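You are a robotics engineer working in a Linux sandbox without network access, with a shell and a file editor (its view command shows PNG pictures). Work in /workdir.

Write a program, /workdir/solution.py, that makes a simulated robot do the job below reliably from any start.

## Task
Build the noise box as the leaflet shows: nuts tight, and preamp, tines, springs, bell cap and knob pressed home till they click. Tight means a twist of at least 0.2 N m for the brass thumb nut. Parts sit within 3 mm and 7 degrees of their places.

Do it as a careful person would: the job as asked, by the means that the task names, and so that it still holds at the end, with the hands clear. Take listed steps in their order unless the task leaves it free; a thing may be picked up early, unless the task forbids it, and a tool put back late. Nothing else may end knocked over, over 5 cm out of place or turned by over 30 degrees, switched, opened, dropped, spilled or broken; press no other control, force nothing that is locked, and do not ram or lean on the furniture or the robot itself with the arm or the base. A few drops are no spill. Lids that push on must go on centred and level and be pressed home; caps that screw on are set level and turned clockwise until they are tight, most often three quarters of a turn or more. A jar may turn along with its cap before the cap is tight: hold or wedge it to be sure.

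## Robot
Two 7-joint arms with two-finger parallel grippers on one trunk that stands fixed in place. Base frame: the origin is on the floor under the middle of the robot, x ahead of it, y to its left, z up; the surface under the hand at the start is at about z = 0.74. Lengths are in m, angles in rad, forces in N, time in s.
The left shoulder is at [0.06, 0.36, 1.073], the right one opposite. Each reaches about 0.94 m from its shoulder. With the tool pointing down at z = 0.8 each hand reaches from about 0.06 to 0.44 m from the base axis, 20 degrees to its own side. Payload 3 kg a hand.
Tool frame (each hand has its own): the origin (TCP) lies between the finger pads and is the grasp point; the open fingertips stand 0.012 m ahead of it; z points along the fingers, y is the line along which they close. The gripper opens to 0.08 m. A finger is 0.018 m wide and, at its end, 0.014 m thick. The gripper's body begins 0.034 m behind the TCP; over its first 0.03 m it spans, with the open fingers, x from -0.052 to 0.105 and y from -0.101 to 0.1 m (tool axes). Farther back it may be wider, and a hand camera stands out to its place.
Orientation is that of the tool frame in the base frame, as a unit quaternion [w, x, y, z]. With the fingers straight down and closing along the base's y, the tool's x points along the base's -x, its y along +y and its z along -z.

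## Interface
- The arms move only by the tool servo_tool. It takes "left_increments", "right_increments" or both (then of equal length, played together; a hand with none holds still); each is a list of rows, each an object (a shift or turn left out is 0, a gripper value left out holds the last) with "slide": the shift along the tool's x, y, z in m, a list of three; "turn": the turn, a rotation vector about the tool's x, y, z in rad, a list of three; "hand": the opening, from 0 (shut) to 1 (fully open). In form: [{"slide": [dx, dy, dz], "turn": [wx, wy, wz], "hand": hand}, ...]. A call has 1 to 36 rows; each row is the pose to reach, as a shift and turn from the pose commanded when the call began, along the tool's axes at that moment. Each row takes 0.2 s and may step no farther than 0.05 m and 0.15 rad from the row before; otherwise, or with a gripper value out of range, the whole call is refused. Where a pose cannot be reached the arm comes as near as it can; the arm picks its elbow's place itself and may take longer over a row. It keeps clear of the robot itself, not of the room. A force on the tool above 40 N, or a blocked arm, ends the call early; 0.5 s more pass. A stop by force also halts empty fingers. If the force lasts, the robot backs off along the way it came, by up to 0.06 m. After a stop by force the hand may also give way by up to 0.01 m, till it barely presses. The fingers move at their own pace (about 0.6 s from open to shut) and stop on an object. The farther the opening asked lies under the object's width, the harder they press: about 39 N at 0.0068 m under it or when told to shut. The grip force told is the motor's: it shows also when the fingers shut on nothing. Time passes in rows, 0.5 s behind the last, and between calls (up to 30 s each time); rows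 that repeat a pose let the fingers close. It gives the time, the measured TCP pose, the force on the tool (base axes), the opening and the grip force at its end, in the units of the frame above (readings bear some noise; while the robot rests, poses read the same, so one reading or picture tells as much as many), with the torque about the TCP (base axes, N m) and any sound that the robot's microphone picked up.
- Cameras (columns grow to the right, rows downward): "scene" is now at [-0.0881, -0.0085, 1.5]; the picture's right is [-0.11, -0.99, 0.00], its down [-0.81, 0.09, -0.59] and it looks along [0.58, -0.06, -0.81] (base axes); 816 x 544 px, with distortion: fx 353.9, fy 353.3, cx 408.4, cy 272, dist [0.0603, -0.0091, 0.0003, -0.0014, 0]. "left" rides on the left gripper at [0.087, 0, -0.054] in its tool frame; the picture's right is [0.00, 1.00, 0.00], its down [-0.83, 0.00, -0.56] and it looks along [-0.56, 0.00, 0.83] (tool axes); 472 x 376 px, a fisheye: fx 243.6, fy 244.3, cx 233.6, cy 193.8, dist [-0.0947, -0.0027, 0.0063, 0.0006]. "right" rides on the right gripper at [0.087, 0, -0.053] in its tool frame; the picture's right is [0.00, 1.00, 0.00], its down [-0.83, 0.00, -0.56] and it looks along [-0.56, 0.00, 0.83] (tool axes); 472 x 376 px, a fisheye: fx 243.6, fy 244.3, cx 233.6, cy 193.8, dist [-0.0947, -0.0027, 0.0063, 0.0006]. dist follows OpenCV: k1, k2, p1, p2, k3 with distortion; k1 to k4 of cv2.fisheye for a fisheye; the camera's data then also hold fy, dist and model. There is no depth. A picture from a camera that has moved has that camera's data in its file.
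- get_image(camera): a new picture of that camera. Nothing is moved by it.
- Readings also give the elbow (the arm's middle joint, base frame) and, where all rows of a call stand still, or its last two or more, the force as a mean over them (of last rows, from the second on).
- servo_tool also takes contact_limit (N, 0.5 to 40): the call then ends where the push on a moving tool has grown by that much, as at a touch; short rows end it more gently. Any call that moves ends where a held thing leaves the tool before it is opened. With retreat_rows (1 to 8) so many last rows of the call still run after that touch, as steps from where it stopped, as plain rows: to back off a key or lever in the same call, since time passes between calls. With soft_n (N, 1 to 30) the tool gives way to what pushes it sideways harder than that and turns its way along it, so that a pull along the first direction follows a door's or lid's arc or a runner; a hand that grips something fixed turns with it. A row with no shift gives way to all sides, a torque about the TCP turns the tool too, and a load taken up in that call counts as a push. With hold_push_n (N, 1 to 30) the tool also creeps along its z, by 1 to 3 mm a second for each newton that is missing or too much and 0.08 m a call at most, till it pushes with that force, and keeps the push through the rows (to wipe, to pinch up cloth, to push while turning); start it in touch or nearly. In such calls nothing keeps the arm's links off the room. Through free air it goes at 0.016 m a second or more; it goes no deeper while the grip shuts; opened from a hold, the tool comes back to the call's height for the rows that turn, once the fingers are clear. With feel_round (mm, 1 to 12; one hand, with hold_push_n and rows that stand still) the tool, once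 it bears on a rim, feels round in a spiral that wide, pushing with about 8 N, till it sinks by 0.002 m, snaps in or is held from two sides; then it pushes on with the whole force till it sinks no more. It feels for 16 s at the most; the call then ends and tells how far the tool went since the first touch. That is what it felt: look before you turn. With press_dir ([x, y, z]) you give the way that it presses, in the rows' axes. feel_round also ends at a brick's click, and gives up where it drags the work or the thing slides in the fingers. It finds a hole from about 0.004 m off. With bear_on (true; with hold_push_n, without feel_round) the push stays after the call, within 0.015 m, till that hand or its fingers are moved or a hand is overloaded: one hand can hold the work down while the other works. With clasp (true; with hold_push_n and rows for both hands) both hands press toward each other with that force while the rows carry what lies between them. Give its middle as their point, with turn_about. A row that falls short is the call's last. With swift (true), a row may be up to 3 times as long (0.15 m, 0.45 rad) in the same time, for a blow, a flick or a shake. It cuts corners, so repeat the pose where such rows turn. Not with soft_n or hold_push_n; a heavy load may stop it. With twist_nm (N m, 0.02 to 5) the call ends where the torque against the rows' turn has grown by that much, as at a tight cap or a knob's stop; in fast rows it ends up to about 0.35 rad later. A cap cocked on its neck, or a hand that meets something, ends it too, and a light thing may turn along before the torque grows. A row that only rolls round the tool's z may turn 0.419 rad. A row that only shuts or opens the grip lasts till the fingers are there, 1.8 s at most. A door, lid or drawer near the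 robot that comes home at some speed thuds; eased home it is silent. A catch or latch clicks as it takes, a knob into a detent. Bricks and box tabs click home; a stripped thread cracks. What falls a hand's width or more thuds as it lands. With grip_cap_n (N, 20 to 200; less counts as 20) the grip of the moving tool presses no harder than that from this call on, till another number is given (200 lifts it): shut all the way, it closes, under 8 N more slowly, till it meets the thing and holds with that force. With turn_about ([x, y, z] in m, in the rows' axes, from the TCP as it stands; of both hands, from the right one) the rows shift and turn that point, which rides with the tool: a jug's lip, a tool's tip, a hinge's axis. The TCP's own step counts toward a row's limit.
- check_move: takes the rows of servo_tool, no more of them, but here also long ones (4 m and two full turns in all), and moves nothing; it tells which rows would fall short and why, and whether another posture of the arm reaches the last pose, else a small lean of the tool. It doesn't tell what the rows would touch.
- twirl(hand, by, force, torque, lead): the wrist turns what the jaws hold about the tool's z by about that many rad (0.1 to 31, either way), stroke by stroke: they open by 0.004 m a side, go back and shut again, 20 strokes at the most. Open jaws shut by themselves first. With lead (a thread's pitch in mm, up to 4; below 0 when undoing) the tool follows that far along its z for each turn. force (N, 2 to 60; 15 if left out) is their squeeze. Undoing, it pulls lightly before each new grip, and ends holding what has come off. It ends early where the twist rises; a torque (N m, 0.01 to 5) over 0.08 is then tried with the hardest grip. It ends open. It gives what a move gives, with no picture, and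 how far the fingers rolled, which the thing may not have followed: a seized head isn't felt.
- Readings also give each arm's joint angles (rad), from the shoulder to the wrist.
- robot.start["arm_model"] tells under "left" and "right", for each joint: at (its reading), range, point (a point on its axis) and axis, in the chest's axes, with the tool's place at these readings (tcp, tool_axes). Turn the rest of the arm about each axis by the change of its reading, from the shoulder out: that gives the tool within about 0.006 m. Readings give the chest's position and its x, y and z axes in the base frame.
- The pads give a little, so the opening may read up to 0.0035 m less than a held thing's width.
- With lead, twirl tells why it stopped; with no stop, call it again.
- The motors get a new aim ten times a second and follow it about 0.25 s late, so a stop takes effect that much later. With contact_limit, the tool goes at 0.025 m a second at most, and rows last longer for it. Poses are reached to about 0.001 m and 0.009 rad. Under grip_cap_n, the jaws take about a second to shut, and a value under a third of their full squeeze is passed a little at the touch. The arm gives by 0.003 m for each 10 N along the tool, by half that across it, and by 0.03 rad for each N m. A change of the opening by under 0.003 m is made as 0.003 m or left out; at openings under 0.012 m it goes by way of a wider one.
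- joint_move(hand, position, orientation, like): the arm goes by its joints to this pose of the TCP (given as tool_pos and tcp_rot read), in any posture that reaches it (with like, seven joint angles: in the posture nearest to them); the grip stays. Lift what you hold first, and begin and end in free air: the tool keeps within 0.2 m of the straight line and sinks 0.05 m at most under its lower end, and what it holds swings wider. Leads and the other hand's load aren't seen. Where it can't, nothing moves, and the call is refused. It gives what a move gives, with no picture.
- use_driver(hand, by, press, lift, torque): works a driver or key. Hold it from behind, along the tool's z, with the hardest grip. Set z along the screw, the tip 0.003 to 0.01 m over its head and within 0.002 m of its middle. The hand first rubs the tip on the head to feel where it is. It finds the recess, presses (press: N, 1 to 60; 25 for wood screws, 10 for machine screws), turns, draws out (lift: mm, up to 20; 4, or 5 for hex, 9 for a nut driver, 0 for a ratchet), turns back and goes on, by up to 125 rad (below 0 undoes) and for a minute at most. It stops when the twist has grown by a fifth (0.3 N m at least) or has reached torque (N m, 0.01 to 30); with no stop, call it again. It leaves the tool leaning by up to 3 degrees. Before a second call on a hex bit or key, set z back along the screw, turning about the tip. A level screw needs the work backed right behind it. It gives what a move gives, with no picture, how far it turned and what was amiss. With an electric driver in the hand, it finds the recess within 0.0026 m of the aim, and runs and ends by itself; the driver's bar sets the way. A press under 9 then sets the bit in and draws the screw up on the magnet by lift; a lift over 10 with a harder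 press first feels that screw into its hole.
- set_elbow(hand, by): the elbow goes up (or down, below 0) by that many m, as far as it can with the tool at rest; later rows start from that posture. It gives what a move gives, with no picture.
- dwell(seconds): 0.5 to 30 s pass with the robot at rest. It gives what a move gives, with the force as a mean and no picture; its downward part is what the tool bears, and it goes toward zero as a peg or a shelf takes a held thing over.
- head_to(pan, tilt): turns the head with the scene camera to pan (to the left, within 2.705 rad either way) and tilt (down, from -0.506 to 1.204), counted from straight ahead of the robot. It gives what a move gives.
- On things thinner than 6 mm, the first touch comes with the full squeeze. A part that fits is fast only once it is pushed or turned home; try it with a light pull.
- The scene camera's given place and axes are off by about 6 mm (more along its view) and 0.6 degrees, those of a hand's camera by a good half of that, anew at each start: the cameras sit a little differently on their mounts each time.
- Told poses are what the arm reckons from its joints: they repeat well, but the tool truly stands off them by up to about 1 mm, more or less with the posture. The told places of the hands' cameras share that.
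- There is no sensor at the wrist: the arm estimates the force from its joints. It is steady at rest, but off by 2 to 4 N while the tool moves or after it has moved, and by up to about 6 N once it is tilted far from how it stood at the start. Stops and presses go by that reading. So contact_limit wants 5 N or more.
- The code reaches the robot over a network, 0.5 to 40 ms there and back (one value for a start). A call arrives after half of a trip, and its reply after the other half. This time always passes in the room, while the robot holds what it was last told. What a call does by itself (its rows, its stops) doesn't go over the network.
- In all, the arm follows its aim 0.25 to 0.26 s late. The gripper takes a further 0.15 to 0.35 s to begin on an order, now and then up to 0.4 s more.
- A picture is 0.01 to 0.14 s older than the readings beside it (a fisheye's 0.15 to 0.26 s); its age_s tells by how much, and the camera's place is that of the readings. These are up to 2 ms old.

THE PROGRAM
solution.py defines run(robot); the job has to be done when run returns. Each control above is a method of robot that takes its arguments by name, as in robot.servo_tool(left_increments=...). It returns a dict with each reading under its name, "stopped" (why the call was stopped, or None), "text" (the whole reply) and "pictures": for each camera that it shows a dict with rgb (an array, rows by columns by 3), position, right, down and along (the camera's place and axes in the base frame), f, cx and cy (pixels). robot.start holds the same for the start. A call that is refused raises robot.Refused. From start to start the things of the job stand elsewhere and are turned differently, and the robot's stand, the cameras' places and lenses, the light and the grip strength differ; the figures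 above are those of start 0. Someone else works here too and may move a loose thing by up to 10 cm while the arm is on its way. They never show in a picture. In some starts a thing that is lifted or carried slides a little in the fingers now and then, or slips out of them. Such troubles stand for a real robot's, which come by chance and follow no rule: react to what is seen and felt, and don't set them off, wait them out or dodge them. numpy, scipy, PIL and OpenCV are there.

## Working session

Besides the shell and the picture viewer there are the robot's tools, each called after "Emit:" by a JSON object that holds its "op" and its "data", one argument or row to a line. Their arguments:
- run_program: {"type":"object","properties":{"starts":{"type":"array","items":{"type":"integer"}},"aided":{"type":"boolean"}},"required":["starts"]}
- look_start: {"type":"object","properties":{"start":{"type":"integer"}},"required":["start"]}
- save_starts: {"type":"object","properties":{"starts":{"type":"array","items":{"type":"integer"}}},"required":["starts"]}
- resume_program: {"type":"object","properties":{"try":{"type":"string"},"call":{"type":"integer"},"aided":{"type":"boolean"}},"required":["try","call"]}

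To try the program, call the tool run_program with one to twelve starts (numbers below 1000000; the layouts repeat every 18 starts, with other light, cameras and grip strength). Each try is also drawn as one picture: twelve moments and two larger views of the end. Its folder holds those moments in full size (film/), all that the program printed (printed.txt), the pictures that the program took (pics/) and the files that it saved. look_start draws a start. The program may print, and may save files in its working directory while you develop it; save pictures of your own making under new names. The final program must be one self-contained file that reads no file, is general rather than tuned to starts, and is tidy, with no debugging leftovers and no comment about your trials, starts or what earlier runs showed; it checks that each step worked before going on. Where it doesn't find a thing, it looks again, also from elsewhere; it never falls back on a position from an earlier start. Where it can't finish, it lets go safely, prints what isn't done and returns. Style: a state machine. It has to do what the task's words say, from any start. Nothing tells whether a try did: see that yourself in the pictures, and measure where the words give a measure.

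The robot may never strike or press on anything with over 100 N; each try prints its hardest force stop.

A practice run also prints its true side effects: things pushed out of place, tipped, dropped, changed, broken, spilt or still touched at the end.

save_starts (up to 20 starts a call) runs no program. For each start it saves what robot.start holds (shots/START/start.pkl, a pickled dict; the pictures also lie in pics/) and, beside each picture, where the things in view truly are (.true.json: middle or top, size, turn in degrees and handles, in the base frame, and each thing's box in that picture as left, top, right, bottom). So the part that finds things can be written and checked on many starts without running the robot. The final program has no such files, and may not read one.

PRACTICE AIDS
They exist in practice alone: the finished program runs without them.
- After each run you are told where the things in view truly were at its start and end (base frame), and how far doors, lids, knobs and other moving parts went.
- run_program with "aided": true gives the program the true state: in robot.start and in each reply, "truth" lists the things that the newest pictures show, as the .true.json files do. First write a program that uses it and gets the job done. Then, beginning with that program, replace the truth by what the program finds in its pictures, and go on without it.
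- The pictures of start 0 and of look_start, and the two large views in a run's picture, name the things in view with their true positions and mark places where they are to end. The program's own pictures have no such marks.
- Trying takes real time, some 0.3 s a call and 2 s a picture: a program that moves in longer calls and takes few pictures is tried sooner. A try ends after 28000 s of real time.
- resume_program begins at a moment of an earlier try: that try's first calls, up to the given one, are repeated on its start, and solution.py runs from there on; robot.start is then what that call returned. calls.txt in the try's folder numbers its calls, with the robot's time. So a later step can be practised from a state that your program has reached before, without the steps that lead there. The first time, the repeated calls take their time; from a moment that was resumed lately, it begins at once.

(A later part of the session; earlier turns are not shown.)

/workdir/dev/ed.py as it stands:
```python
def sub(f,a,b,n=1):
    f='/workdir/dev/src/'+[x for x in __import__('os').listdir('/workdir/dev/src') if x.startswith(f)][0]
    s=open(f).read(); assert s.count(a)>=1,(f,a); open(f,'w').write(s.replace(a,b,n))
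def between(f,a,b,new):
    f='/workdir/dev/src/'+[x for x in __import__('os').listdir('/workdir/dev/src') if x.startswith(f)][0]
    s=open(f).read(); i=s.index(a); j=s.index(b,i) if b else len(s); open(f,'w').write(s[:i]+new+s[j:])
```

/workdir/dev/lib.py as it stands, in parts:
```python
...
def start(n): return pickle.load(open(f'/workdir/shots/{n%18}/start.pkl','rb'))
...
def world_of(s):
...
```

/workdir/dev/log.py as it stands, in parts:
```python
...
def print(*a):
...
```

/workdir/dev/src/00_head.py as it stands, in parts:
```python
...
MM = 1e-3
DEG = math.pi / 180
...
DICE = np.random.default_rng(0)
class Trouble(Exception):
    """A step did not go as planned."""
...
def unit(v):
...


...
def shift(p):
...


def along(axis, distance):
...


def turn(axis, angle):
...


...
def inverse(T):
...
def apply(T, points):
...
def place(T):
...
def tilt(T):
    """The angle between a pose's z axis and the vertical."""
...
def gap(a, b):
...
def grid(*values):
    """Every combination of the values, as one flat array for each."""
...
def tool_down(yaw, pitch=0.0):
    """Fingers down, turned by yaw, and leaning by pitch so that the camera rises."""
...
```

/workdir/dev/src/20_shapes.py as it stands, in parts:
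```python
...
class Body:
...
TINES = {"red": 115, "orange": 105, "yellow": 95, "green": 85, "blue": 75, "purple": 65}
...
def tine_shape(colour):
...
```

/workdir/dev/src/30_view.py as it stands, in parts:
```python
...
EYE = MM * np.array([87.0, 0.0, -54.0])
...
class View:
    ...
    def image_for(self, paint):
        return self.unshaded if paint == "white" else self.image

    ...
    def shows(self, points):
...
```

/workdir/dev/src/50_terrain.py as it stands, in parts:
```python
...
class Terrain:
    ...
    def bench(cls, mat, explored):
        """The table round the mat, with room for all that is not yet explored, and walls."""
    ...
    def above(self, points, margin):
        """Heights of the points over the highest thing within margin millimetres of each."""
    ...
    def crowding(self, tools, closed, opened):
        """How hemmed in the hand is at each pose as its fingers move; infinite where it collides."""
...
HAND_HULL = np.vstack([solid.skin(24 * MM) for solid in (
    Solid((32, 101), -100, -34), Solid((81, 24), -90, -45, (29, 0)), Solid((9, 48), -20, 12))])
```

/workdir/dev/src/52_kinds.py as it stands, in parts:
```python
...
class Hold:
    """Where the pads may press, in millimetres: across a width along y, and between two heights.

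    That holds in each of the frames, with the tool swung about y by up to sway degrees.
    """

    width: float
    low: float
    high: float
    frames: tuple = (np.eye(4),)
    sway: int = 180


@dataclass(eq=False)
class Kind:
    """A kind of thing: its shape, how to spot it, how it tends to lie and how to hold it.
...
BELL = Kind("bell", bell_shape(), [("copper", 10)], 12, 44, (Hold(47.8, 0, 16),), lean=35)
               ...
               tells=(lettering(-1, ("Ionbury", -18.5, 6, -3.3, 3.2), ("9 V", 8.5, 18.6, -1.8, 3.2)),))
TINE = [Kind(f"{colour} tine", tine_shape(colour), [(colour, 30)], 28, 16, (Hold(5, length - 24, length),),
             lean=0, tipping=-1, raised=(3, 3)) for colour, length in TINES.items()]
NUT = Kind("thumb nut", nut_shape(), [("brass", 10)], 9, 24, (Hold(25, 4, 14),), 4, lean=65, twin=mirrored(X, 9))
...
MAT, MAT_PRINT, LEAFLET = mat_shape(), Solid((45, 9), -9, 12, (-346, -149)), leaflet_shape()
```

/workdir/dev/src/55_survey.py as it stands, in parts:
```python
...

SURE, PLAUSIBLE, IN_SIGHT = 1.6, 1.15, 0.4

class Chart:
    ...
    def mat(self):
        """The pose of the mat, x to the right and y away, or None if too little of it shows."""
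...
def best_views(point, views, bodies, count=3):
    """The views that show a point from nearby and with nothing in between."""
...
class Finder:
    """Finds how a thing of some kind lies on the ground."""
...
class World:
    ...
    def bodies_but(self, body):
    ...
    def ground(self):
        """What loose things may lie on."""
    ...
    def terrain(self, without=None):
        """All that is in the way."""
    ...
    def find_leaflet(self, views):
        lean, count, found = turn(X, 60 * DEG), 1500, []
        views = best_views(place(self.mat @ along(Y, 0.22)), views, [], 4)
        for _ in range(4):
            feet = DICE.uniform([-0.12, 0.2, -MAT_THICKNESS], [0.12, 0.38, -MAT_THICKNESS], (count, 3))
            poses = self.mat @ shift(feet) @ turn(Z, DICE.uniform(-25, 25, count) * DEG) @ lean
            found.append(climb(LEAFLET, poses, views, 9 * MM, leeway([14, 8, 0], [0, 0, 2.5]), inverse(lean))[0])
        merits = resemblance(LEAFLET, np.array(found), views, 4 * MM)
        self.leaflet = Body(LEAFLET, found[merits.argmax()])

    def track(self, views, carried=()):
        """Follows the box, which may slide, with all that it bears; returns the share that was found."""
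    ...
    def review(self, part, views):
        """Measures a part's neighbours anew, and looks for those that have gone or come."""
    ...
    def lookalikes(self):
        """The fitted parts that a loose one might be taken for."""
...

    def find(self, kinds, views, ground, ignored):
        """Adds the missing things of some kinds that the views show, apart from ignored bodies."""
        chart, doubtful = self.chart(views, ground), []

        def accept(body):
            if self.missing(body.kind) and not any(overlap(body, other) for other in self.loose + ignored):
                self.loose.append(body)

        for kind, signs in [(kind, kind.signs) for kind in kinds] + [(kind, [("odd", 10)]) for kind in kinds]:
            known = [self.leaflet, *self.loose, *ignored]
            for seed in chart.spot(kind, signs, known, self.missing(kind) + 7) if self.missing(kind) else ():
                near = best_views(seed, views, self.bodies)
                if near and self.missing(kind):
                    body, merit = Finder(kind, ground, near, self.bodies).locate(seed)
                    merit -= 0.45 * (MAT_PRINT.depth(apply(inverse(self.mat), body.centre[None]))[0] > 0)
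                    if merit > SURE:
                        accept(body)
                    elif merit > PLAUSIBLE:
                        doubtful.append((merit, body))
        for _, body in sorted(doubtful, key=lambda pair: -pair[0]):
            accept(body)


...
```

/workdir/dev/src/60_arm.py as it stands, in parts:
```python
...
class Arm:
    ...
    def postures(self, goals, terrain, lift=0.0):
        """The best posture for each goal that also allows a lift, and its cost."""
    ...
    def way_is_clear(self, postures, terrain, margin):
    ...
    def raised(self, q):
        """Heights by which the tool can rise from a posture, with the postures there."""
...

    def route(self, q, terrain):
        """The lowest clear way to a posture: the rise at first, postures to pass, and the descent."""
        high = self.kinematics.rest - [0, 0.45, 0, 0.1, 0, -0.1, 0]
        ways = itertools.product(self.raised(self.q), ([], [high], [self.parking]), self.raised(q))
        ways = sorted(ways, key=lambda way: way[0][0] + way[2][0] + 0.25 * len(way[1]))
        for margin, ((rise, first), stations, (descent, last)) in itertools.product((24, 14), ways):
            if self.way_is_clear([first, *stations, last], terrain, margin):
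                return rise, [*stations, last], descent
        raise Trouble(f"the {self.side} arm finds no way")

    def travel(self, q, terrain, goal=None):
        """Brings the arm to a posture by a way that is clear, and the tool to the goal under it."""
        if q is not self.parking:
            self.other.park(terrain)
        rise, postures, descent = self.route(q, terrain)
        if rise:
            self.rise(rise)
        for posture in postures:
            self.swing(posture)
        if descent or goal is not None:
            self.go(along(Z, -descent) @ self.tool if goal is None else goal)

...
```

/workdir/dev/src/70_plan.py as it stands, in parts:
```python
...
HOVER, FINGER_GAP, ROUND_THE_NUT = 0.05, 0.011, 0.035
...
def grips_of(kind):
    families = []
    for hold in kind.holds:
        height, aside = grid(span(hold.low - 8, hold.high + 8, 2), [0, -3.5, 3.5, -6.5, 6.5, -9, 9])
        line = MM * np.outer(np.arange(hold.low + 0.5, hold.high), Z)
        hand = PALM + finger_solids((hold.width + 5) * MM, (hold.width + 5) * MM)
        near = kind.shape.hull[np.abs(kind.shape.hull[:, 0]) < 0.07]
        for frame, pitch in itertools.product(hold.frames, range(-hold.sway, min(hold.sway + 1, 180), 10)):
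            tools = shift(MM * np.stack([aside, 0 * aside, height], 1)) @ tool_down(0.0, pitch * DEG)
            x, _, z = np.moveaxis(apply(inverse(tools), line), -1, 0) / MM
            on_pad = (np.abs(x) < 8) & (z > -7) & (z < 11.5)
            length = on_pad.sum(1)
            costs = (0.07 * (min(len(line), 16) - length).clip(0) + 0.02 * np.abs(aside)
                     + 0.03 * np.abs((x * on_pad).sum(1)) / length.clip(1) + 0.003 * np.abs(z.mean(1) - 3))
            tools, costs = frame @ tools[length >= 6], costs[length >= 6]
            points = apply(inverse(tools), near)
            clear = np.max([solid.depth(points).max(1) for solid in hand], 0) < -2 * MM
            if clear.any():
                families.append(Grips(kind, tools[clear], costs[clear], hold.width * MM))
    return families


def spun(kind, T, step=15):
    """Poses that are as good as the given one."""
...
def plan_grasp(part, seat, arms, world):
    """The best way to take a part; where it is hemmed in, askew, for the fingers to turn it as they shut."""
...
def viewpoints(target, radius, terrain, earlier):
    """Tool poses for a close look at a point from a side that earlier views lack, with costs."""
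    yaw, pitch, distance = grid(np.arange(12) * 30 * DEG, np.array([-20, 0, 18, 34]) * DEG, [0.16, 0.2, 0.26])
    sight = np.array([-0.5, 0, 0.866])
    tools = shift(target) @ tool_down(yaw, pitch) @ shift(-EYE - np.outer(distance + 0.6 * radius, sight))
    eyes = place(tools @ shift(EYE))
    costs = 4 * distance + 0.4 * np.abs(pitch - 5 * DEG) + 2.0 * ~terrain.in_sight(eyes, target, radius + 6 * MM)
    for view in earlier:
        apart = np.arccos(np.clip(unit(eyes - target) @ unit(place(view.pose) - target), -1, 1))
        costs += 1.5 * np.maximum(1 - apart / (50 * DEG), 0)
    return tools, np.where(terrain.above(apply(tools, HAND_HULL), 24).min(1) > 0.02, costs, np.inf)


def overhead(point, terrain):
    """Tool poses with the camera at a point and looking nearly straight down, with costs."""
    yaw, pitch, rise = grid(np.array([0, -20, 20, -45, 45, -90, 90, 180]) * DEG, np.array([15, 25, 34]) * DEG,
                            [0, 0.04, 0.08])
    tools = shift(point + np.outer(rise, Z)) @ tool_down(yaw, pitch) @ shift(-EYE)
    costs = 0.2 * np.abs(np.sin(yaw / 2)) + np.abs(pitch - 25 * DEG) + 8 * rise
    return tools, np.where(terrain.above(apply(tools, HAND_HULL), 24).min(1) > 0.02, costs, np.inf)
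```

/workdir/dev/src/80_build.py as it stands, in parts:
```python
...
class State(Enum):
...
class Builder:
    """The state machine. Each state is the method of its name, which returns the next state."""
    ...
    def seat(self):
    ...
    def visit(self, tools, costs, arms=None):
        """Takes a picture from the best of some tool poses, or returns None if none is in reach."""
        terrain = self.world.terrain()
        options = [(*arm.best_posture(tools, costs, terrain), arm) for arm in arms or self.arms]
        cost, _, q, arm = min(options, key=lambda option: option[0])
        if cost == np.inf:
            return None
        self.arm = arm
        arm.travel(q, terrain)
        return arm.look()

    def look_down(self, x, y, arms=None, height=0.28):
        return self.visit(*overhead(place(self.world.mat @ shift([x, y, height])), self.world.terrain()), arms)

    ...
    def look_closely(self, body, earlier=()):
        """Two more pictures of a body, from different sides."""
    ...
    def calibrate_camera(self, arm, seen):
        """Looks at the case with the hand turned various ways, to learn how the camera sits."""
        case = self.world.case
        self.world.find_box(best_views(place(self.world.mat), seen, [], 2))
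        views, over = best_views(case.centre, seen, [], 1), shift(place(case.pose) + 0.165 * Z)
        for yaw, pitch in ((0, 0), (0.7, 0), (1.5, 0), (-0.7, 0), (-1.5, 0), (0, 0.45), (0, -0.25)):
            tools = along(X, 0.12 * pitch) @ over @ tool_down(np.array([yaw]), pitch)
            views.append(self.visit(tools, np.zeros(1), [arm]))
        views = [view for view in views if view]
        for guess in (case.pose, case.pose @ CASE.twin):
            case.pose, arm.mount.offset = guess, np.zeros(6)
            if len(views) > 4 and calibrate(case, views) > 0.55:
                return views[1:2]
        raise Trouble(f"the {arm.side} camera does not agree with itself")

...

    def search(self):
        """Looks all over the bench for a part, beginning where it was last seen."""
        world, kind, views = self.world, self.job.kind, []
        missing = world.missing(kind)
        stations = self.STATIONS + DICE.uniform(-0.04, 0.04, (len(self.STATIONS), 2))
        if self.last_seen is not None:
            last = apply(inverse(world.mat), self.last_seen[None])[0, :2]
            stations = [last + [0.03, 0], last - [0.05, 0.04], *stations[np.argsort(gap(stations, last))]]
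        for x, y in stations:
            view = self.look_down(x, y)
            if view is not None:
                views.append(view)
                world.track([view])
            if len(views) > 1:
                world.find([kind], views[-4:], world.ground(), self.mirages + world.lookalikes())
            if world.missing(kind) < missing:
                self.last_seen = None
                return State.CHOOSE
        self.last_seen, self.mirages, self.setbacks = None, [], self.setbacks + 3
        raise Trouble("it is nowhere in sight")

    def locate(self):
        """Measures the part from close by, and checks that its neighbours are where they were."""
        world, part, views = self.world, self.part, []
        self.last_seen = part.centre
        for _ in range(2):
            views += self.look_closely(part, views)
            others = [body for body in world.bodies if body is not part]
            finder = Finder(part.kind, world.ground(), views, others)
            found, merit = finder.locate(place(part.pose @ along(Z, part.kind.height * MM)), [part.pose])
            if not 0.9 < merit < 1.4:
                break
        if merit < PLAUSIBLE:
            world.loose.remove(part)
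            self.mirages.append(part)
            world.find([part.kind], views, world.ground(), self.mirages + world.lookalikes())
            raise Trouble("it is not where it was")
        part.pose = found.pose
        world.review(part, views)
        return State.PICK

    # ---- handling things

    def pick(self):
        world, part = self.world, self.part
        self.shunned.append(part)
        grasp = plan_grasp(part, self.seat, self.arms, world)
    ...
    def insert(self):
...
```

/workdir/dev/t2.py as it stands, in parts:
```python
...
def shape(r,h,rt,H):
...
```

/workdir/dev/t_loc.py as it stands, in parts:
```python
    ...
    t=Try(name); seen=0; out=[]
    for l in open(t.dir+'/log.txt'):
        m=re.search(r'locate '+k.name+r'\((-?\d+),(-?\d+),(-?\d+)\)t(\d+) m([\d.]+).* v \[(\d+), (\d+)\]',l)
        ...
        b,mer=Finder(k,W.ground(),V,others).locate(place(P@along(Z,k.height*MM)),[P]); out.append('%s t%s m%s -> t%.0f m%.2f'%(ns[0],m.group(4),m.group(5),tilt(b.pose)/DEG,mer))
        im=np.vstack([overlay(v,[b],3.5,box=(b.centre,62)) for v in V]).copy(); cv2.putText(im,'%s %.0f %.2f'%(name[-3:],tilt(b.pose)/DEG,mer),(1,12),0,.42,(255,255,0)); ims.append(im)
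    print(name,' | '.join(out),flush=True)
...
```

```bash
cd /workdir/dev; export OMP_NUM_THREADS=1 OPENBLAS_NUM_THREADS=1; sed -i 's/im=np.vstack(\[overlay(v,\[b\],3.5,box=(b.centre,62)) for v in V\]).copy()/F=min(3.5,42e-3\/k.shape.radius*1.05); im=np.vstack([overlay(v,[b],F,box=(b.centre,62)) for v in V]).copy()/' t_loc.py; python t_loc.py knob 024_start27{1,2,6,8,9} 024_start28{0,3} $(cd ../runs; ls -d 019*|head -7) | tr '\n' ';'; cp ../tmp/a.png ../tmp/b.png;  python t_loc.py spring 024_start27{0,1,2,6,8,9} 024_start28{0,3}; python - <<'E'
import cv2,numpy as np
a,b=cv2.imread('/workdir/tmp/a.png'),cv2.imread('/workdir/tmp/b.png'); cv2.imwrite('/workdir/tmp/a.png',np.vstack([b,a]))
E
```

```text
024_start271 844 t89 m1.68 -> t89 m1.74 | 863 t0 m1.76 -> t0 m1.78;024_start272 888 t0 m1.90 -> t0 m1.90;024_start276 836 t0 m2.22 -> t0 m2.23;024_start278 849 t0 m1.73 -> t0 m1.72;024_start279 889 t0 m2.10 -> t0 m2.09;024_start280 831 t0 m1.72 -> t0 m1.72;024_start283 833 t0 m1.65 -> t0 m1.63;019_start253 467 t90 m1.53 -> t90 m1.53 | 487 t0 m1.72 -> t0 m1.73;019_start254 492 t0 m1.72 -> t0 m1.72;019_start255 549 t0 m1.88 -> t0 m1.88;019_start257 484 t0 m2.10 -> t0 m2.09;019_start259 476 t0 m1.66 -> t0 m1.66;019_start263 493 t0 m1.90 -> t0 m1.90;019_start264 518 t0 m2.00 -> t0 m2.00;024_start270 460 t91 m1.46 -> t89 m1.42 | 481 t89 m1.59 -> t93 m1.56 | 510 t0 m1.85 -> t0 m1.85 | 537 t0 m1.86 -> t0 m1.86
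024_start271 547 t89 m1.27 -> t94 m1.25 | 578 t0 m1.90 -> t0 m1.89 | 605 t0 m1.82 -> t0 m1.80 | 631 t0 m1.79 -> t0 m1.79
024_start272 536 t92 m1.27 -> t92 m1.27 | 569 t93 m1.51 -> t93 m1.51 | 596 t0 m1.76 -> t0 m1.76 | 625 t0 m1.93 -> t0 m1.92 | 652 t0 m1.85 -> t0 m1.83
024_start276 491 t105 m1.64 -> t105 m1.64 | 512 t91 m1.54 -> t91 m1.53 | 538 t0 m1.74 -> t0 m1.70 | 567 t0 m1.75 -> t0 m1.74 | 594 t0 m1.81 -> t0 m1.80
024_start278 517 t89 m1.25 -> t90 m1.23 | 547 t93 m1.42 -> t93 m1.43 | 573 t0 m1.60 -> t0 m1.60 | 601 t0 m1.76 -> t0 m1.76 | 631 t0 m1.81 -> t0 m1.81
024_start279 571 t92 m1.29 -> t92 m1.27 | 598 t90 m1.62 -> t90 m1.64 | 620 t0 m1.82 -> t0 m1.81 | 647 t0 m1.72 -> t0 m1.74 | 674 t0 m1.78 -> t0 m1.79
024_start280 503 t91 m1.77 -> t91 m1.80 | 524 t91 m1.64 -> t91 m1.64 | 551 t0 m1.66 -> t0 m1.64 | 579 t0 m1.64 -> t0 m1.66 | 607 t0 m1.67 -> t0 m1.68
024_start283 525 t0 m1.83 -> t0 m1.83 | 552 t0 m1.71 -> t0 m1.73 | 579 t90 m1.44 -> t90 m1.44 | 599 t93 m1.62 -> t93 m1.63 | 618 t0 m1.76 -> t0 m1.73
```

View /workdir/tmp/a.png

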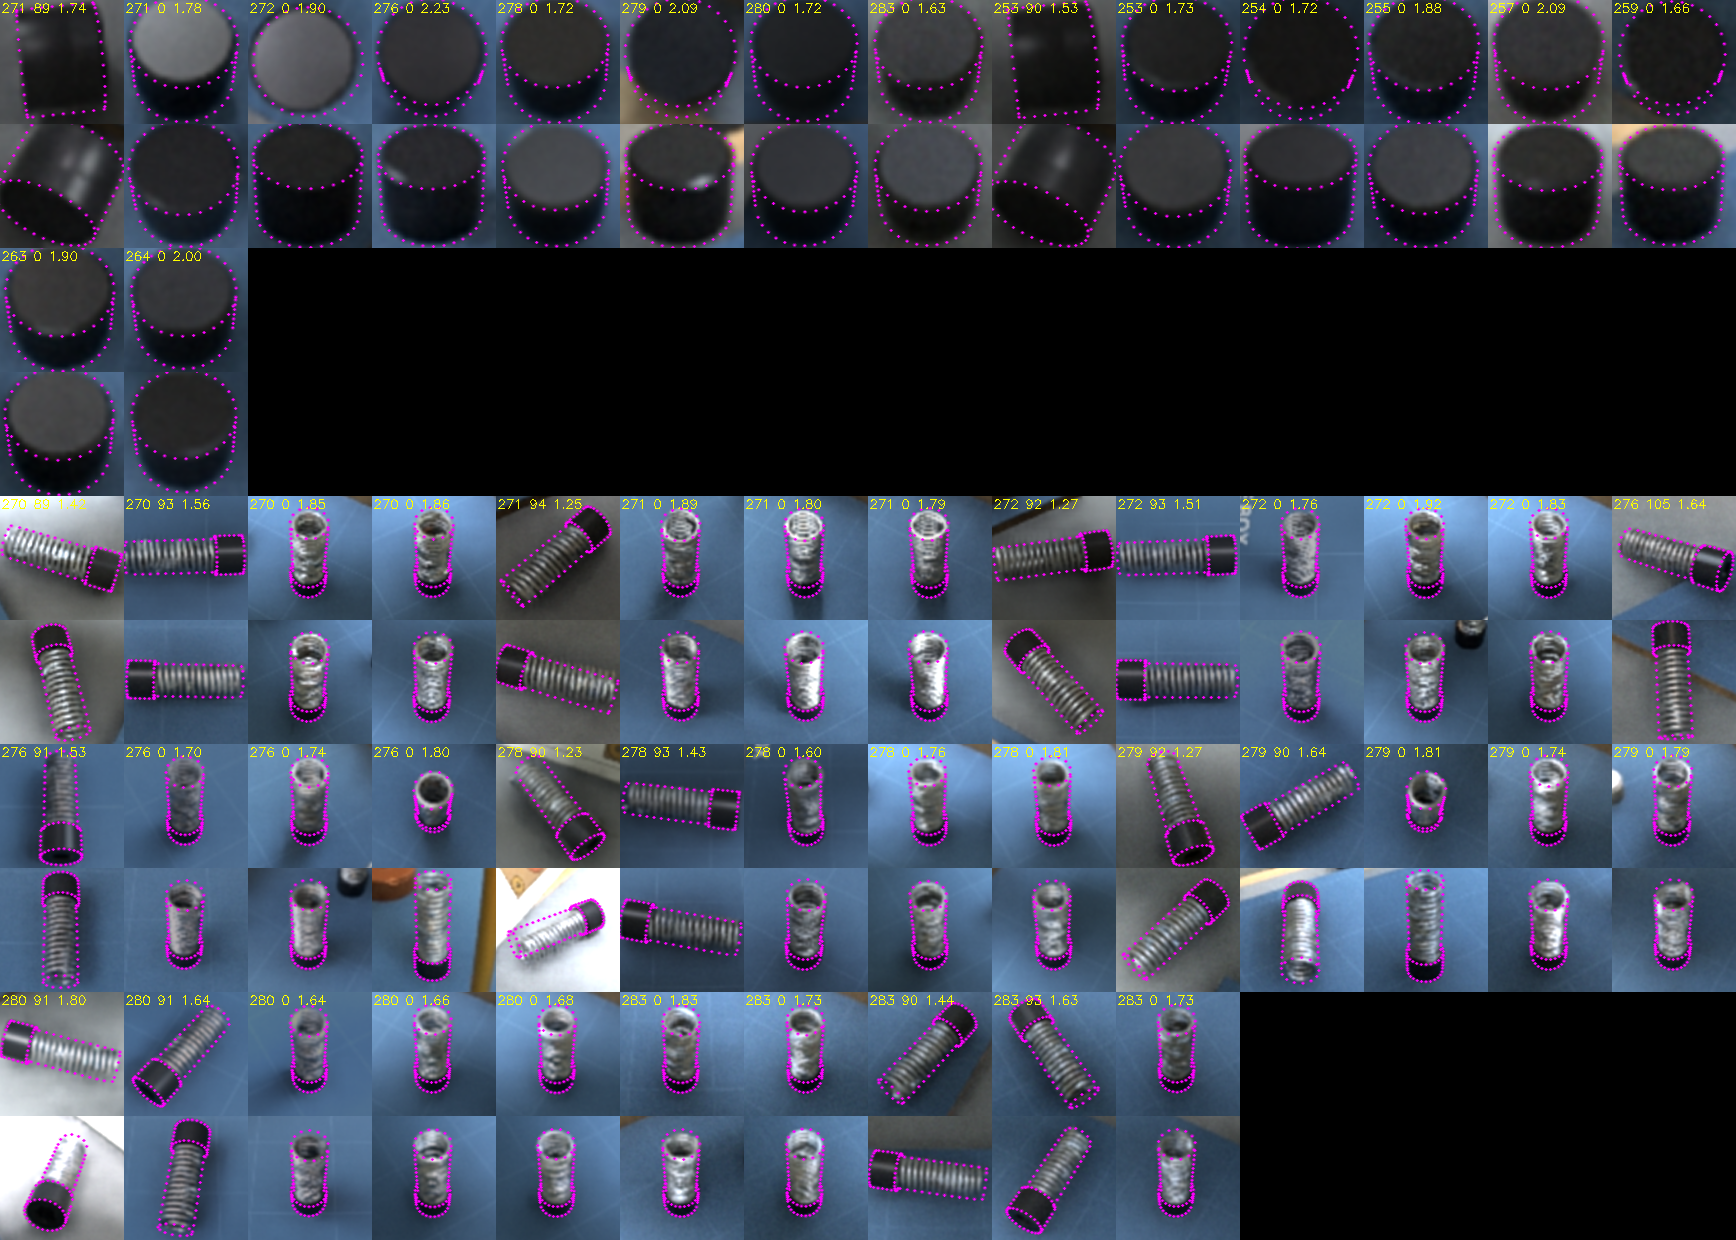

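```bash
cd /workdir/dev; export OMP_NUM_THREADS=1 OPENBLAS_NUM_THREADS=1; sed -i 's/return self.unshaded if paint == "white" else self.image/return self.unshaded if paint in ("white", "steel", "black") else self.image/' src/30_view.py; (python t_loc.py knob 024_start27{1,2,6,8,9} 024_start28{0,3} $(cd ../runs; ls -d 019*|head -7) | cut -d' ' -f2- | tr '\n' ';' ; echo; python t_loc.py battery 024_start27{0,1,2,6,8,9} 024_start28{0,3} | cut -d' ' -f2- | tr '\n' ';' ) > /tmp/o1 & python t_loc.py spring 024_start27{0,1,2,6,8,9} 024_start28{0,3}; wait; cat /tmp/o1
```

```text
024_start270 460 t91 m1.46 -> t89 m1.47 | 481 t89 m1.59 -> t93 m1.62 | 510 t0 m1.85 -> t0 m1.93 | 537 t0 m1.86 -> t0 m1.87
024_start271 547 t89 m1.27 -> t93 m1.41 | 578 t0 m1.90 -> t0 m1.90 | 605 t0 m1.82 -> t0 m1.80 | 631 t0 m1.79 -> t0 m1.81
024_start272 536 t92 m1.27 -> t92 m1.44 | 569 t93 m1.51 -> t93 m1.52 | 596 t0 m1.76 -> t0 m1.77 | 625 t0 m1.93 -> t0 m1.95 | 652 t0 m1.85 -> t0 m1.91
024_start276 491 t105 m1.64 -> t105 m1.68 | 512 t91 m1.54 -> t92 m1.55 | 538 t0 m1.74 -> t0 m1.71 | 567 t0 m1.75 -> t0 m1.75 | 594 t0 m1.81 -> t0 m1.81
024_start278 517 t89 m1.25 -> t89 m1.35 | 547 t93 m1.42 -> t93 m1.60 | 573 t0 m1.60 -> t0 m1.66 | 601 t0 m1.76 -> t0 m1.81 | 631 t0 m1.81 -> t0 m1.82
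024_start279 571 t92 m1.29 -> t92 m1.51 | 598 t90 m1.62 -> t90 m1.66 | 620 t0 m1.82 -> t0 m1.84 | 647 t0 m1.72 -> t0 m1.81 | 674 t0 m1.78 -> t0 m1.82
024_start280 503 t91 m1.77 -> t91 m1.77 | 524 t91 m1.64 -> t91 m1.64 | 551 t0 m1.66 -> t0 m1.66 | 579 t0 m1.64 -> t0 m1.72 | 607 t0 m1.67 -> t0 m1.71
024_start283 525 t0 m1.83 -> t0 m1.86 | 552 t0 m1.71 -> t0 m1.78 | 579 t90 m1.44 -> t90 m1.51 | 599 t93 m1.62 -> t93 m1.65 | 618 t0 m1.76 -> t0 m1.78
844 t89 m1.68 -> t89 m1.76 | 863 t0 m1.76 -> t0 m1.82;888 t0 m1.90 -> t0 m2.00;836 t0 m2.22 -> t0 m2.23;849 t0 m1.73 -> t0 m1.74;889 t0 m2.10 -> t0 m2.01;831 t0 m1.72 -> t0 m1.73;833 t0 m1.65 -> t0 m1.61;467 t90 m1.53 -> t90 m1.75 | 487 t0 m1.72 -> t0 m1.89;492 t0 m1.72 -> t0 m1.99;549 t0 m1.88 -> t0 m1.95;484 t0 m2.10 -> t0 m2.07;476 t0 m1.66 -> t0 m1.87;493 t0 m1.90 -> t0 m1.92;518 t0 m2.00 -> t0 m1.92;
75 t0 m2.34 -> t0 m2.23;76 t0 m1.77 -> t0 m1.77 | 100 t0 m1.79 -> t0 m1.79;86 t0 m1.87 -> t0 m1.84;89 t40 m2.02 -> t40 m2.06;86 t0 m2.01 -> t0 m2.00;87 t0 m2.22 -> t0 m2.19;77 t16 m2.08 -> t16 m2.03;77 t0 m2.14 -> t0 m2.10;
```

```bash
cd /workdir/runs; grep -B6 "!!.*left the tool" */log.txt 2>/dev/null | grep -E "left the tool|CARRY|SET_DOWN|ALIGN|INSERT" | grep -v '!!' | cut -c1-135 | sed 's/\/log.txt//'; grep -c "slipped out" */log.txt | grep -v ':0' | tr '\n' ' '; ls */log.txt | wc -l; grep -h "in hand" 024*/log.txt 019*/log.txt | python3 -c "
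import sys,re
for l in sys.stdin:
    m=re.search(r'd\(([^)]*)\) r\(([^)]*)\)',l); d=[float(x) for x in m.group(1).split(',')]; r=[float(x) for x in m.group(2).split(',')]
    if max(map(abs,d))>2.5 or max(map(abs,r))>4: print(l.strip()[:110])
" | head -30
```

```text
016_start207-  96    153      . servo_tool left {} z0.7997 F(-1,-1,1) o39.5 stopped in row 3 (left hand): the held thing left t
016_start211-  88    144   CARRY
016_start211-  89    145      . servo_tool right {} z0.8599 F(1,0,-0) o0.0 stopped in row 2 (right hand): the held thing left t
016_start212- 184    272      . servo_tool left {} z0.8094 F(-1,-0,-1) o0.0 stopped in row 3 (left hand): the held thing left t
017_start218- 187    266   CARRY
017_start218- 189    268      . joint_move left {} z0.8600 F(0,1,-2) o0.0 stopped (left hand): the held thing left the tool; th
017_start219- 153    219   CARRY
017_start219- 155    224      . joint_move left {} z0.8603 F(2,1,0) o0.0 stopped (left hand): the held thing left the tool; the
019_start264- 121    180      . servo_tool right {} z0.7948 F(-2,0,1) o0.0 stopped in row 4 (right hand): the held thing left t
019_start264- 138    203   CARRY
019_start264- 139    206      . joint_move left {} z0.8881 F(1,3,2) o0.0 stopped (left hand): the held thing left the tool; the
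024_start271-  89    143      . servo_tool right {} z0.8002 F(-1,-1,2) o0.0 stopped in row 4 (right hand): the held thing left 
024_start276- 275    439   CARRY
024_start276- 276    440      . servo_tool right {} z0.8569 F(-0,0,-1) o0.0 stopped in row 2 (right hand): the held thing left 
024_start276- 609   1025   CARRY
024_start276- 610   1025      . servo_tool right {} z0.8332 F(0,-1,-0) o0.0 stopped in row 1 (right hand): the held thing left 
016_start207/log.txt:1 016_start211/log.txt:1 016_start212/log.txt:1 017_start218/log.txt:1 017_start219/log.txt:1 019_start264/log.txt:3 024_start271/log.txt:1 024_start276/log.txt:2 44
447    722     in hand (0.65,0.47) d(-4.9,-0.6,-0.2) r(-0.0,-0.1,-0.0) err(-4.7,-0.4,2.3) t0/1
904   1416     in hand (0.36,0.58) d(0.4,-0.2,3.3) r(0.4,-1.1,0.0)
193    275     in hand (0.19,0.65) d(0.2,0.4,-6.5) r(-0.1,-0.0,-0.1) err(-0.0,0.1,1.1) t0/0
774   1226     in hand (0.38,0.67) d(0.1,1.0,-12.3) r(1.8,-0.3,0.0) err(-0.3,0.1,-1.5) t2/0
1133   1753     in hand (0.22,0.57) d(0.4,-0.4,4.6) r(-0.1,0.8,0.0)
1157   1785     in hand (0.34,0.60) d(7.9,2.5,0.4) r(-0.9,5.3,-0.0)
904   1441     in hand (0.39,0.67) d(0.5,-0.1,3.2) r(-0.0,-1.9,-0.0)
415    649     in hand (0.53,0.75) d(0.5,-3.8,-0.1) r(-2.7,-0.4,-0.0) err(0.5,-4.9,2.3) t2/0
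534    795     in hand (0.39,0.72) d(12.3,2.4,-0.2) r(0.2,-1.2,-0.0)
547    811     in hand (0.23,0.76) d(0.6,0.1,2.8) r(3.7,-18.9,0.0)
211    310     in hand (0.35,0.63) d(-1.8,2.3,0.4) r(8.3,6.8,0.0) err(-1.0,1.9,1.8) t10/10
539    811     in hand (0.72,0.30) d(-2.6,-0.4,0.0) r(-0.0,0.1,-0.0)
568    854     in hand (0.38,0.59) d(-2.1,-0.8,-4.9) r(-5.4,16.4,0.0)
```

```bash
cd /workdir; python - <<'E'
import sys; sys.path.insert(0,'dev')
from ed import *
# holds with a penalty; second hold for tines
sub('52','''    That holds in each of the frames, with the tool swung about y by up to sway degrees.
''','''    That holds in each of the frames, with the tool swung about y by up to sway degrees. A hold with
    a cost is a makeshift.
''')
sub('52','''    sway: int = 180
''','''    sway: int = 180
    cost: float = 0.0
''')
between('52','TINE = [','NUT =','''TINE = [Kind(f"{colour} tine", tine_shape(colour), [(colour, 30), (colour, 10)], 28, 16,
             (Hold(5, length - 24, length), Hold(5, 41, length, sway=60, cost=2), Hold(14.6, 16, 40, sway=60, cost=2)),
             lean=0, tipping=-1, raised=(3, 3)) for colour, length in TINES.items()]
''')
sub('70','''            costs = (0.07 * (min''','''            costs = (hold.cost + 0.07 * (min''')
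# routes
between('60','    def route(self','    def travel(','''    def route(self, q, terrain):
        """The lowest clear way to a posture: the rise at first, postures to pass, and the descent."""
        high = self.kinematics.rest - [0, 0.45, 0, 0.1, 0, -0.1, 0]
        plain, detours = ([], [high], [self.parking]), (self.q + q + high) / 3 + DICE.normal(0, 0.25, (12, 1, 7))
        detours = detours.clip(self.kinematics.low + 0.3, self.kinematics.high - 0.3)
        for choices, margin in ((plain, 24), (plain, 14), (detours, 14)):
            ways = itertools.product(self.raised(self.q), choices, self.raised(q))
            for (rise, first), stations, (descent, last) in sorted(ways, key=lambda w: w[0][0] + w[2][0] + len(w[1]) / 4):
                if self.way_is_clear([first, *stations, last], terrain, margin):
                    return rise, [*stations, last], descent
        self.refused.append(q)
        raise Trouble(f"the {self.side} arm finds no way")

''')
# viewpoints share one clearance test; calibration poses may lean toward the shoulder
sub('70','''    return tools, np.where(terrain.above(apply(tools, HAND_HULL), 24).min(1) > 0.02, costs, np.inf)''','''    return tools, costs''',2)
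sub('70','''def overhead(point, terrain):''','''def aslant(tool, distance, shoulder):
    """A tool pose, and others that lean toward the shoulder but aim at the same point, with costs."""
    toward = unit((shoulder - place(tool)) * [1, 1, 0])
    lean, rise = grid(np.arange(0, 36, 7) * DEG, [0, 0.02, 0.04])
    places = place(tool) + np.outer((distance + rise) * np.tan(lean), toward) + np.outer(rise, Z)
    return shift(places) @ turn(np.cross(Z, toward), lean) @ shift(-place(tool)) @ tool, 3 * lean + 8 * rise


def overhead(point):''')
sub('80','''        terrain = self.world.terrain()
        options =''','''        terrain = self.world.terrain()
        costs = np.where(terrain.above(apply(tools, HAND_HULL), 24).min(1) > 0.02, costs, np.inf)
        options =''')
sub('80','''shift([x, y, height])), self.world.terrain()), arms)''','''shift([x, y, height]))), arms)''')
sub('80','''            tools = along(X, 0.12 * pitch) @ over @ tool_down(np.array([yaw]), pitch)
            views.append(self.visit(tools, np.zeros(1), [arm]))
''','''            tool = along(X, 0.12 * pitch) @ over @ tool_down(yaw, pitch)
            views.append(self.visit(*aslant(tool, 0.15, arm.kinematics.shoulder), [arm]))
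''')
sub('80','''                return views[1:2]
''','''                return views[1:]
''')
sub('55','''        views = best_views(place(self.mat @ along(Y, 0.22)), views, [], 4)
''','''        likely = apply(self.mat @ along(Y, 0.27) @ lean, LEAFLET.hull[::200])
        views = sorted(views, key=lambda view: -view.shows(likely).sum())[:4]
''')
# finding: single views count less, and a search first takes only what is sure
sub('55','''    def find(self, kinds, views, ground, ignored):''','''    def find(self, kinds, views, ground, ignored, least=PLAUSIBLE):''')
sub('55','''                    if merit > SURE:
                        accept(body)
                    elif merit > PLAUSIBLE:''','''                    merit -= 0.3 * (len(near) == 1)
                    if merit > SURE:
                        accept(body)
                    elif merit > least:''')
sub('55','SURE, PLAUSIBLE, IN_SIGHT = 1.6, 1.15, 0.4','SURE, LIKELY, PLAUSIBLE, IN_SIGHT = 1.6, 1.4, 1.15, 0.4')
between('80','    def search(self','    # ---- handling','''    def search(self):
        """Looks all over the bench for a part, beginning where it was last seen."""
        world, kind, views = self.world, self.job.kind, []
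        stations = self.STATIONS + DICE.uniform(-0.04, 0.04, (len(self.STATIONS), 2))
        if self.last_seen is not None:
            last = apply(inverse(world.mat), self.last_seen[None])[0, :2]
            stations = [last + [0.03, 0], last - [0.05, 0.04], *stations[np.argsort(gap(stations, last))]]
        self.last_seen = None
        for x, y in stations:
            view = self.look_down(x, y)
            if view is not None:
                views.append(view)
                world.track([view])
                if len(views) > 1 and self.spot(views[-4:], LIKELY):
                    return State.CHOOSE
        if self.spot(views, PLAUSIBLE):
            return State.CHOOSE
        self.mirages, self.setbacks = [], self.setbacks + 3
        raise Trouble("it is nowhere in sight")

    def spot(self, views, least):
        """Whether the views show a missing part for the job, apart from what last proved not to be one."""
        world, known = self.world, len(self.world.loose)
        world.find([self.job.kind], views, world.ground(), self.mirages[-4:] + world.lookalikes(), least)
        return len(world.loose) > known

    def locate(self):
        """Measures the part from close by, and checks that its neighbours are where they were."""
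        world, part, views = self.world, self.part, []
        self.last_seen = part.centre
        for _ in range(2 + (self.shunned.count(part) > 1)):
            views += self.look_closely(part, views)
            finder = Finder(part.kind, world.ground(), views, world.bodies_but(part))
            found, merit = finder.locate(place(part.pose @ along(Z, part.kind.height * MM)), [part.pose])
            if merit < 0.9 or merit > LIKELY and self.shunned.count(part) < 2:
                break
        if merit < PLAUSIBLE or merit < LIKELY and self.shunned.count(part) > 2:
            world.loose.remove(part)
            self.mirages.append(part)
            self.spot(views, LIKELY)
            raise Trouble("it is not where it was")
        part.pose = found.pose
        world.review(part, views)
        return State.PICK

''')
E
cd dev; export OMP_NUM_THREADS=1 OPENBLAS_NUM_THREADS=1; cat > t_tine.py <<'E'
from lib import *
import time
class R:
    class Refused(Exception): pass
    def __init__(s,n): s.start=start(n)
rng=np.random.default_rng(int(sys.argv[1]))
for trial in range(int(sys.argv[2])):
    s=900+rng.integers(18); W,M=world_of(s); B=Builder(R(s)); B.world=W; k=rng.integers(6)
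    for a in B.arms: a.q=a.parking
    while B.job.kind is not TINE[k]:
        job=B.job; p=[b for b in W.loose if b.kind is job.kind]
        if p: W.loose.remove(p[0])
        W.fitted.append(Body(job.kind.shape,B.seat@along(Z,-0.006*(job.kind is NUT)),job.kind)); B.jobs.pop(0)
    p=[b for b in W.loose if b.kind is TINE[k]][0]; L=TINES[p.kind.name.split()[0]]; ter=W.terrain(without=p); g0=plan_grasp(p,B.seat,B.arms,W)
    while True:
        x,y=rng.uniform(.14,.4),rng.uniform(-.03,.19); yaw=rng.uniform(0,360)
        T=W.mat@shift([x,y,0])@turn(Z,yaw*DEG)@turn(Y,math.pi/2+math.atan(5/(L-40)))@along(Z,-.04)
        T=along(Z,-W.bench.above(apply(T,p.shape.cloud),0).min())@T
        if ter.above(apply(T,p.shape.cloud),2).min()>-1e-4: break
    p.pose=T; t0=time.time(); g=plan_grasp(p,B.seat,B.arms,W)
    f=lambda g,P:None if g is None else '%s c%.1f w%.0f lean %.0f/%.0f at %s %s'%(g.arm.side,g.cost,g.width*1e3,180-tilt(g.tool)/DEG,180-tilt(inverse(P)@g.tool)/DEG,(place(inverse(P)@g.tool)*1e3).round(),'RELAY'*g.relay)
    print(s,p.kind.name,'(%.2f %.2f) yaw %.0f'%(x,y,yaw),f(g,T),'%.0fs'%(time.time()-t0),'| rack c%.1f'%g0.cost,flush=True)
E
python t_tine.py 1 8 > /tmp/o1 & python t_tine.py 2 8; wait; cat /tmp/o1
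```

```text
915 orange tine (0.29 0.00) yaw 156 right c12.8 w15 lean 34/60 at [-9.  0. 30.] RELAY 2s | rack c0.1
912 blue tine (0.32 0.06) yaw 67 right c10.6 w5 lean 2/100 at [-9.  5. 50.] RELAY 4s | rack c0.3
905 yellow tine (0.32 -0.01) yaw 38 right c12.6 w15 lean 35/60 at [-9. -0. 18.] RELAY 2s | rack c0.2
917 orange tine (0.31 0.06) yaw 186 None 3s | rack c0.1
914 green tine (0.36 0.07) yaw 321 right c13.7 w15 lean 46/51 at [-9.  1. 34.] RELAY 3s | rack c0.1
907 green tine (0.17 -0.02) yaw 253 left c14.2 w15 lean 46/53 at [-9. -2. 34.] RELAY 3s | rack c0.1
910 yellow tine (0.37 0.15) yaw 139 right c9.5 w5 lean 16/90 at [-9. -2. 83.] RELAY 2s | rack c0.1
912 purple tine (0.19 0.01) yaw 65 right c13.0 w15 lean 41/63 at [-9.  1. 26.] RELAY 1s | rack c0.3
908 green tine (0.39 0.00) yaw 342 right c8.7 w5 lean 4/100 at [-9.  0. 75.] RELAY 4s | rack c0.1
904 orange tine (0.28 -0.02) yaw 271 right c13.1 w15 lean 34/62 at [-9. -9. 23.] RELAY 4s | rack c0.1
915 green tine (0.26 -0.00) yaw 145 right c12.5 w15 lean 36/60 at [-9.  0. 22.] RELAY 1s | rack c0.1
916 orange tine (0.27 0.19) yaw 346 None 3s | rack c0.1
901 blue tine (0.28 0.03) yaw 58 right c10.5 w5 lean 2/100 at [-9.  0. 53.] RELAY 2s | rack c0.3
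905 purple tine (0.27 -0.00) yaw 224 right c9.9 w15 lean 41/60 at [-9.  0. 32.]  1s | rack c0.3
908 blue tine (0.28 0.07) yaw 22 right c13.4 w15 lean 38/60 at [-9. -0. 32.] RELAY 1s | rack c0.3
908 green tine (0.36 0.08) yaw 184 None 4s | rack c0.1
```

```bash
cd /workdir/dev; export OMP_NUM_THREADS=1 OPENBLAS_NUM_THREADS=1; cat > t_tine2.py <<'E'
from lib import *
class R:
    class Refused(Exception): pass
    def __init__(s,n): s.start=start(n)
for s in (900,904,909):
  W,M=world_of(s); B=Builder(R(s)); B.world=W
  for a in B.arms: a.q=a.parking
  while B.job.kind is not BELL:
    job=B.job; p=[b for b in W.loose if b.kind is job.kind]
    if p: W.loose.remove(p[0])
    if job.kind in TINE:
        ter=W.terrain(); out=[]
        for ang,z,w in ((44,50,5),(52,50,5),(44,56,5),(44,30,14.6),(52,30,14.6)):
            held=inverse(along(Z,z*MM)@tool_down(0.,-ang*DEG)@shift([.006,0,-.008])); T=spun(job.kind,B.seat,5)@inverse(held)
            c=ter.crowding(T,w*MM,w*MM+FINGER_GAP-2*MM); ok=c<np.inf
            out.append('%d/%d/w%d: %d %s'%(ang,z,w,ok.sum(),np.round([(a.postures(T[ok],ter,HOVER)[1]+c[ok]).min() for a in B.arms],1) if ok.any() else ''))
        print(s,job.kind.name[:3],' | '.join(out),'cam z %.0f'%((place(T[0]@shift(EYE))[2]-T[0][2,3])*1e3))
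    W.fitted.append(Body(job.kind.shape,B.seat@along(Z,-0.006*(job.kind is NUT)),job.kind)); B.jobs.pop(0)
E
python t_tine2.py
```

```text
900 red 44/50/w5: 34 [0.3 0.6] | 52/50/w5: 32 [0.4 0.7] | 44/56/w5: 58 [0.3 0.6] | 44/30/w14: 29 [1.1 1.5] | 52/30/w14: 0  cam z -35
900 ora 44/50/w5: 8 [1.1 1.5] | 52/50/w5: 2 [1.7 inf] | 44/56/w5: 20 [1.1 0.9] | 44/30/w14: 0  | 52/30/w14: 0  cam z -35
900 yel 44/50/w5: 6 [1.1 inf] | 52/50/w5: 2 [1.7 inf] | 44/56/w5: 24 [0.9 0.8] | 44/30/w14: 0  | 52/30/w14: 0  cam z -35
900 gre 44/50/w5: 8 [1.3 1.5] | 52/50/w5: 2 [1.7 inf] | 44/56/w5: 28 [1.1 1.1] | 44/30/w14: 0  | 52/30/w14: 0  cam z -35
900 blu 44/50/w5: 17 [1.2 0.5] | 52/50/w5: 6 [2.3 0.6] | 44/56/w5: 33 [1.2 0.4] | 44/30/w14: 2 [inf 1.6] | 52/30/w14: 0  cam z -35
900 pur 44/50/w5: 25 [1.1 0.3] | 52/50/w5: 24 [1.5 0.3] | 44/56/w5: 37 [1.1 0.3] | 44/30/w14: 16 [2.7 1.1] | 52/30/w14: 0  cam z -35
904 red 44/50/w5: 35 [0.2 0.3] | 52/50/w5: 32 [0.2 0.8] | 44/56/w5: 57 [0.1 0.3] | 44/30/w14: 29 [0.9 1.4] | 52/30/w14: 0  cam z -35
904 ora 44/50/w5: 7 [1.  0.8] | 52/50/w5: 1 [1.7 inf] | 44/56/w5: 12 [1.  0.6] | 44/30/w14: 0  | 52/30/w14: 0  cam z -35
904 yel 44/50/w5: 4 [1.2 0.8] | 52/50/w5: 1 [ 2. inf] | 44/56/w5: 15 [1.2 0.6] | 44/30/w14: 0  | 52/30/w14: 0  cam z -35
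904 gre 44/50/w5: 5 [inf 1.2] | 52/50/w5: 1 [inf inf] | 44/56/w5: 19 [1.3 0.7] | 44/30/w14: 0  | 52/30/w14: 0  cam z -35
904 blu 44/50/w5: 14 [inf 0.3] | 52/50/w5: 5 [inf 0.4] | 44/56/w5: 23 [1.4 0.3] | 44/30/w14: 2 [inf 1.3] | 52/30/w14: 0  cam z -35
904 pur 44/50/w5: 22 [inf 0.2] | 52/50/w5: 23 [inf 0.2] | 44/56/w5: 28 [2.5 0.2] | 44/30/w14: 16 [inf 0.9] | 52/30/w14: 0  cam z -35
909 red 44/50/w5: 36 [0.2 0.3] | 52/50/w5: 33 [0.3 0.6] | 44/56/w5: 58 [0.2 0.3] | 44/30/w14: 30 [1.  1.4] | 52/30/w14: 0  cam z -35
909 ora 44/50/w5: 5 [1.  1.1] | 52/50/w5: 1 [1.7 inf] | 44/56/w5: 10 [0.7 0.7] | 44/30/w14: 0  | 52/30/w14: 0  cam z -35
909 yel 44/50/w5: 4 [0.9 1.1] | 52/50/w5: 1 [1.7 inf] | 44/56/w5: 13 [0.7 0.7] | 44/30/w14: 0  | 52/30/w14: 0  cam z -35
909 gre 44/50/w5: 5 [1.2 1.4] | 52/50/w5: 1 [1.7 inf] | 44/56/w5: 17 [0.9 0.7] | 44/30/w14: 0  | 52/30/w14: 0  cam z -35
909 blu 44/50/w5: 16 [1.  0.4] | 52/50/w5: 6 [2.1 0.5] | 44/56/w5: 23 [1.  0.3] | 44/30/w14: 2 [inf 1.4] | 52/30/w14: 0  cam z -35
909 pur 44/50/w5: 23 [0.8 0.2] | 52/50/w5: 22 [1.2 0.3] | 44/56/w5: 26 [0.7 0.2] | 44/30/w14: 16 [2.4 1. ] | 52/30/w14: 0  cam z -35
```

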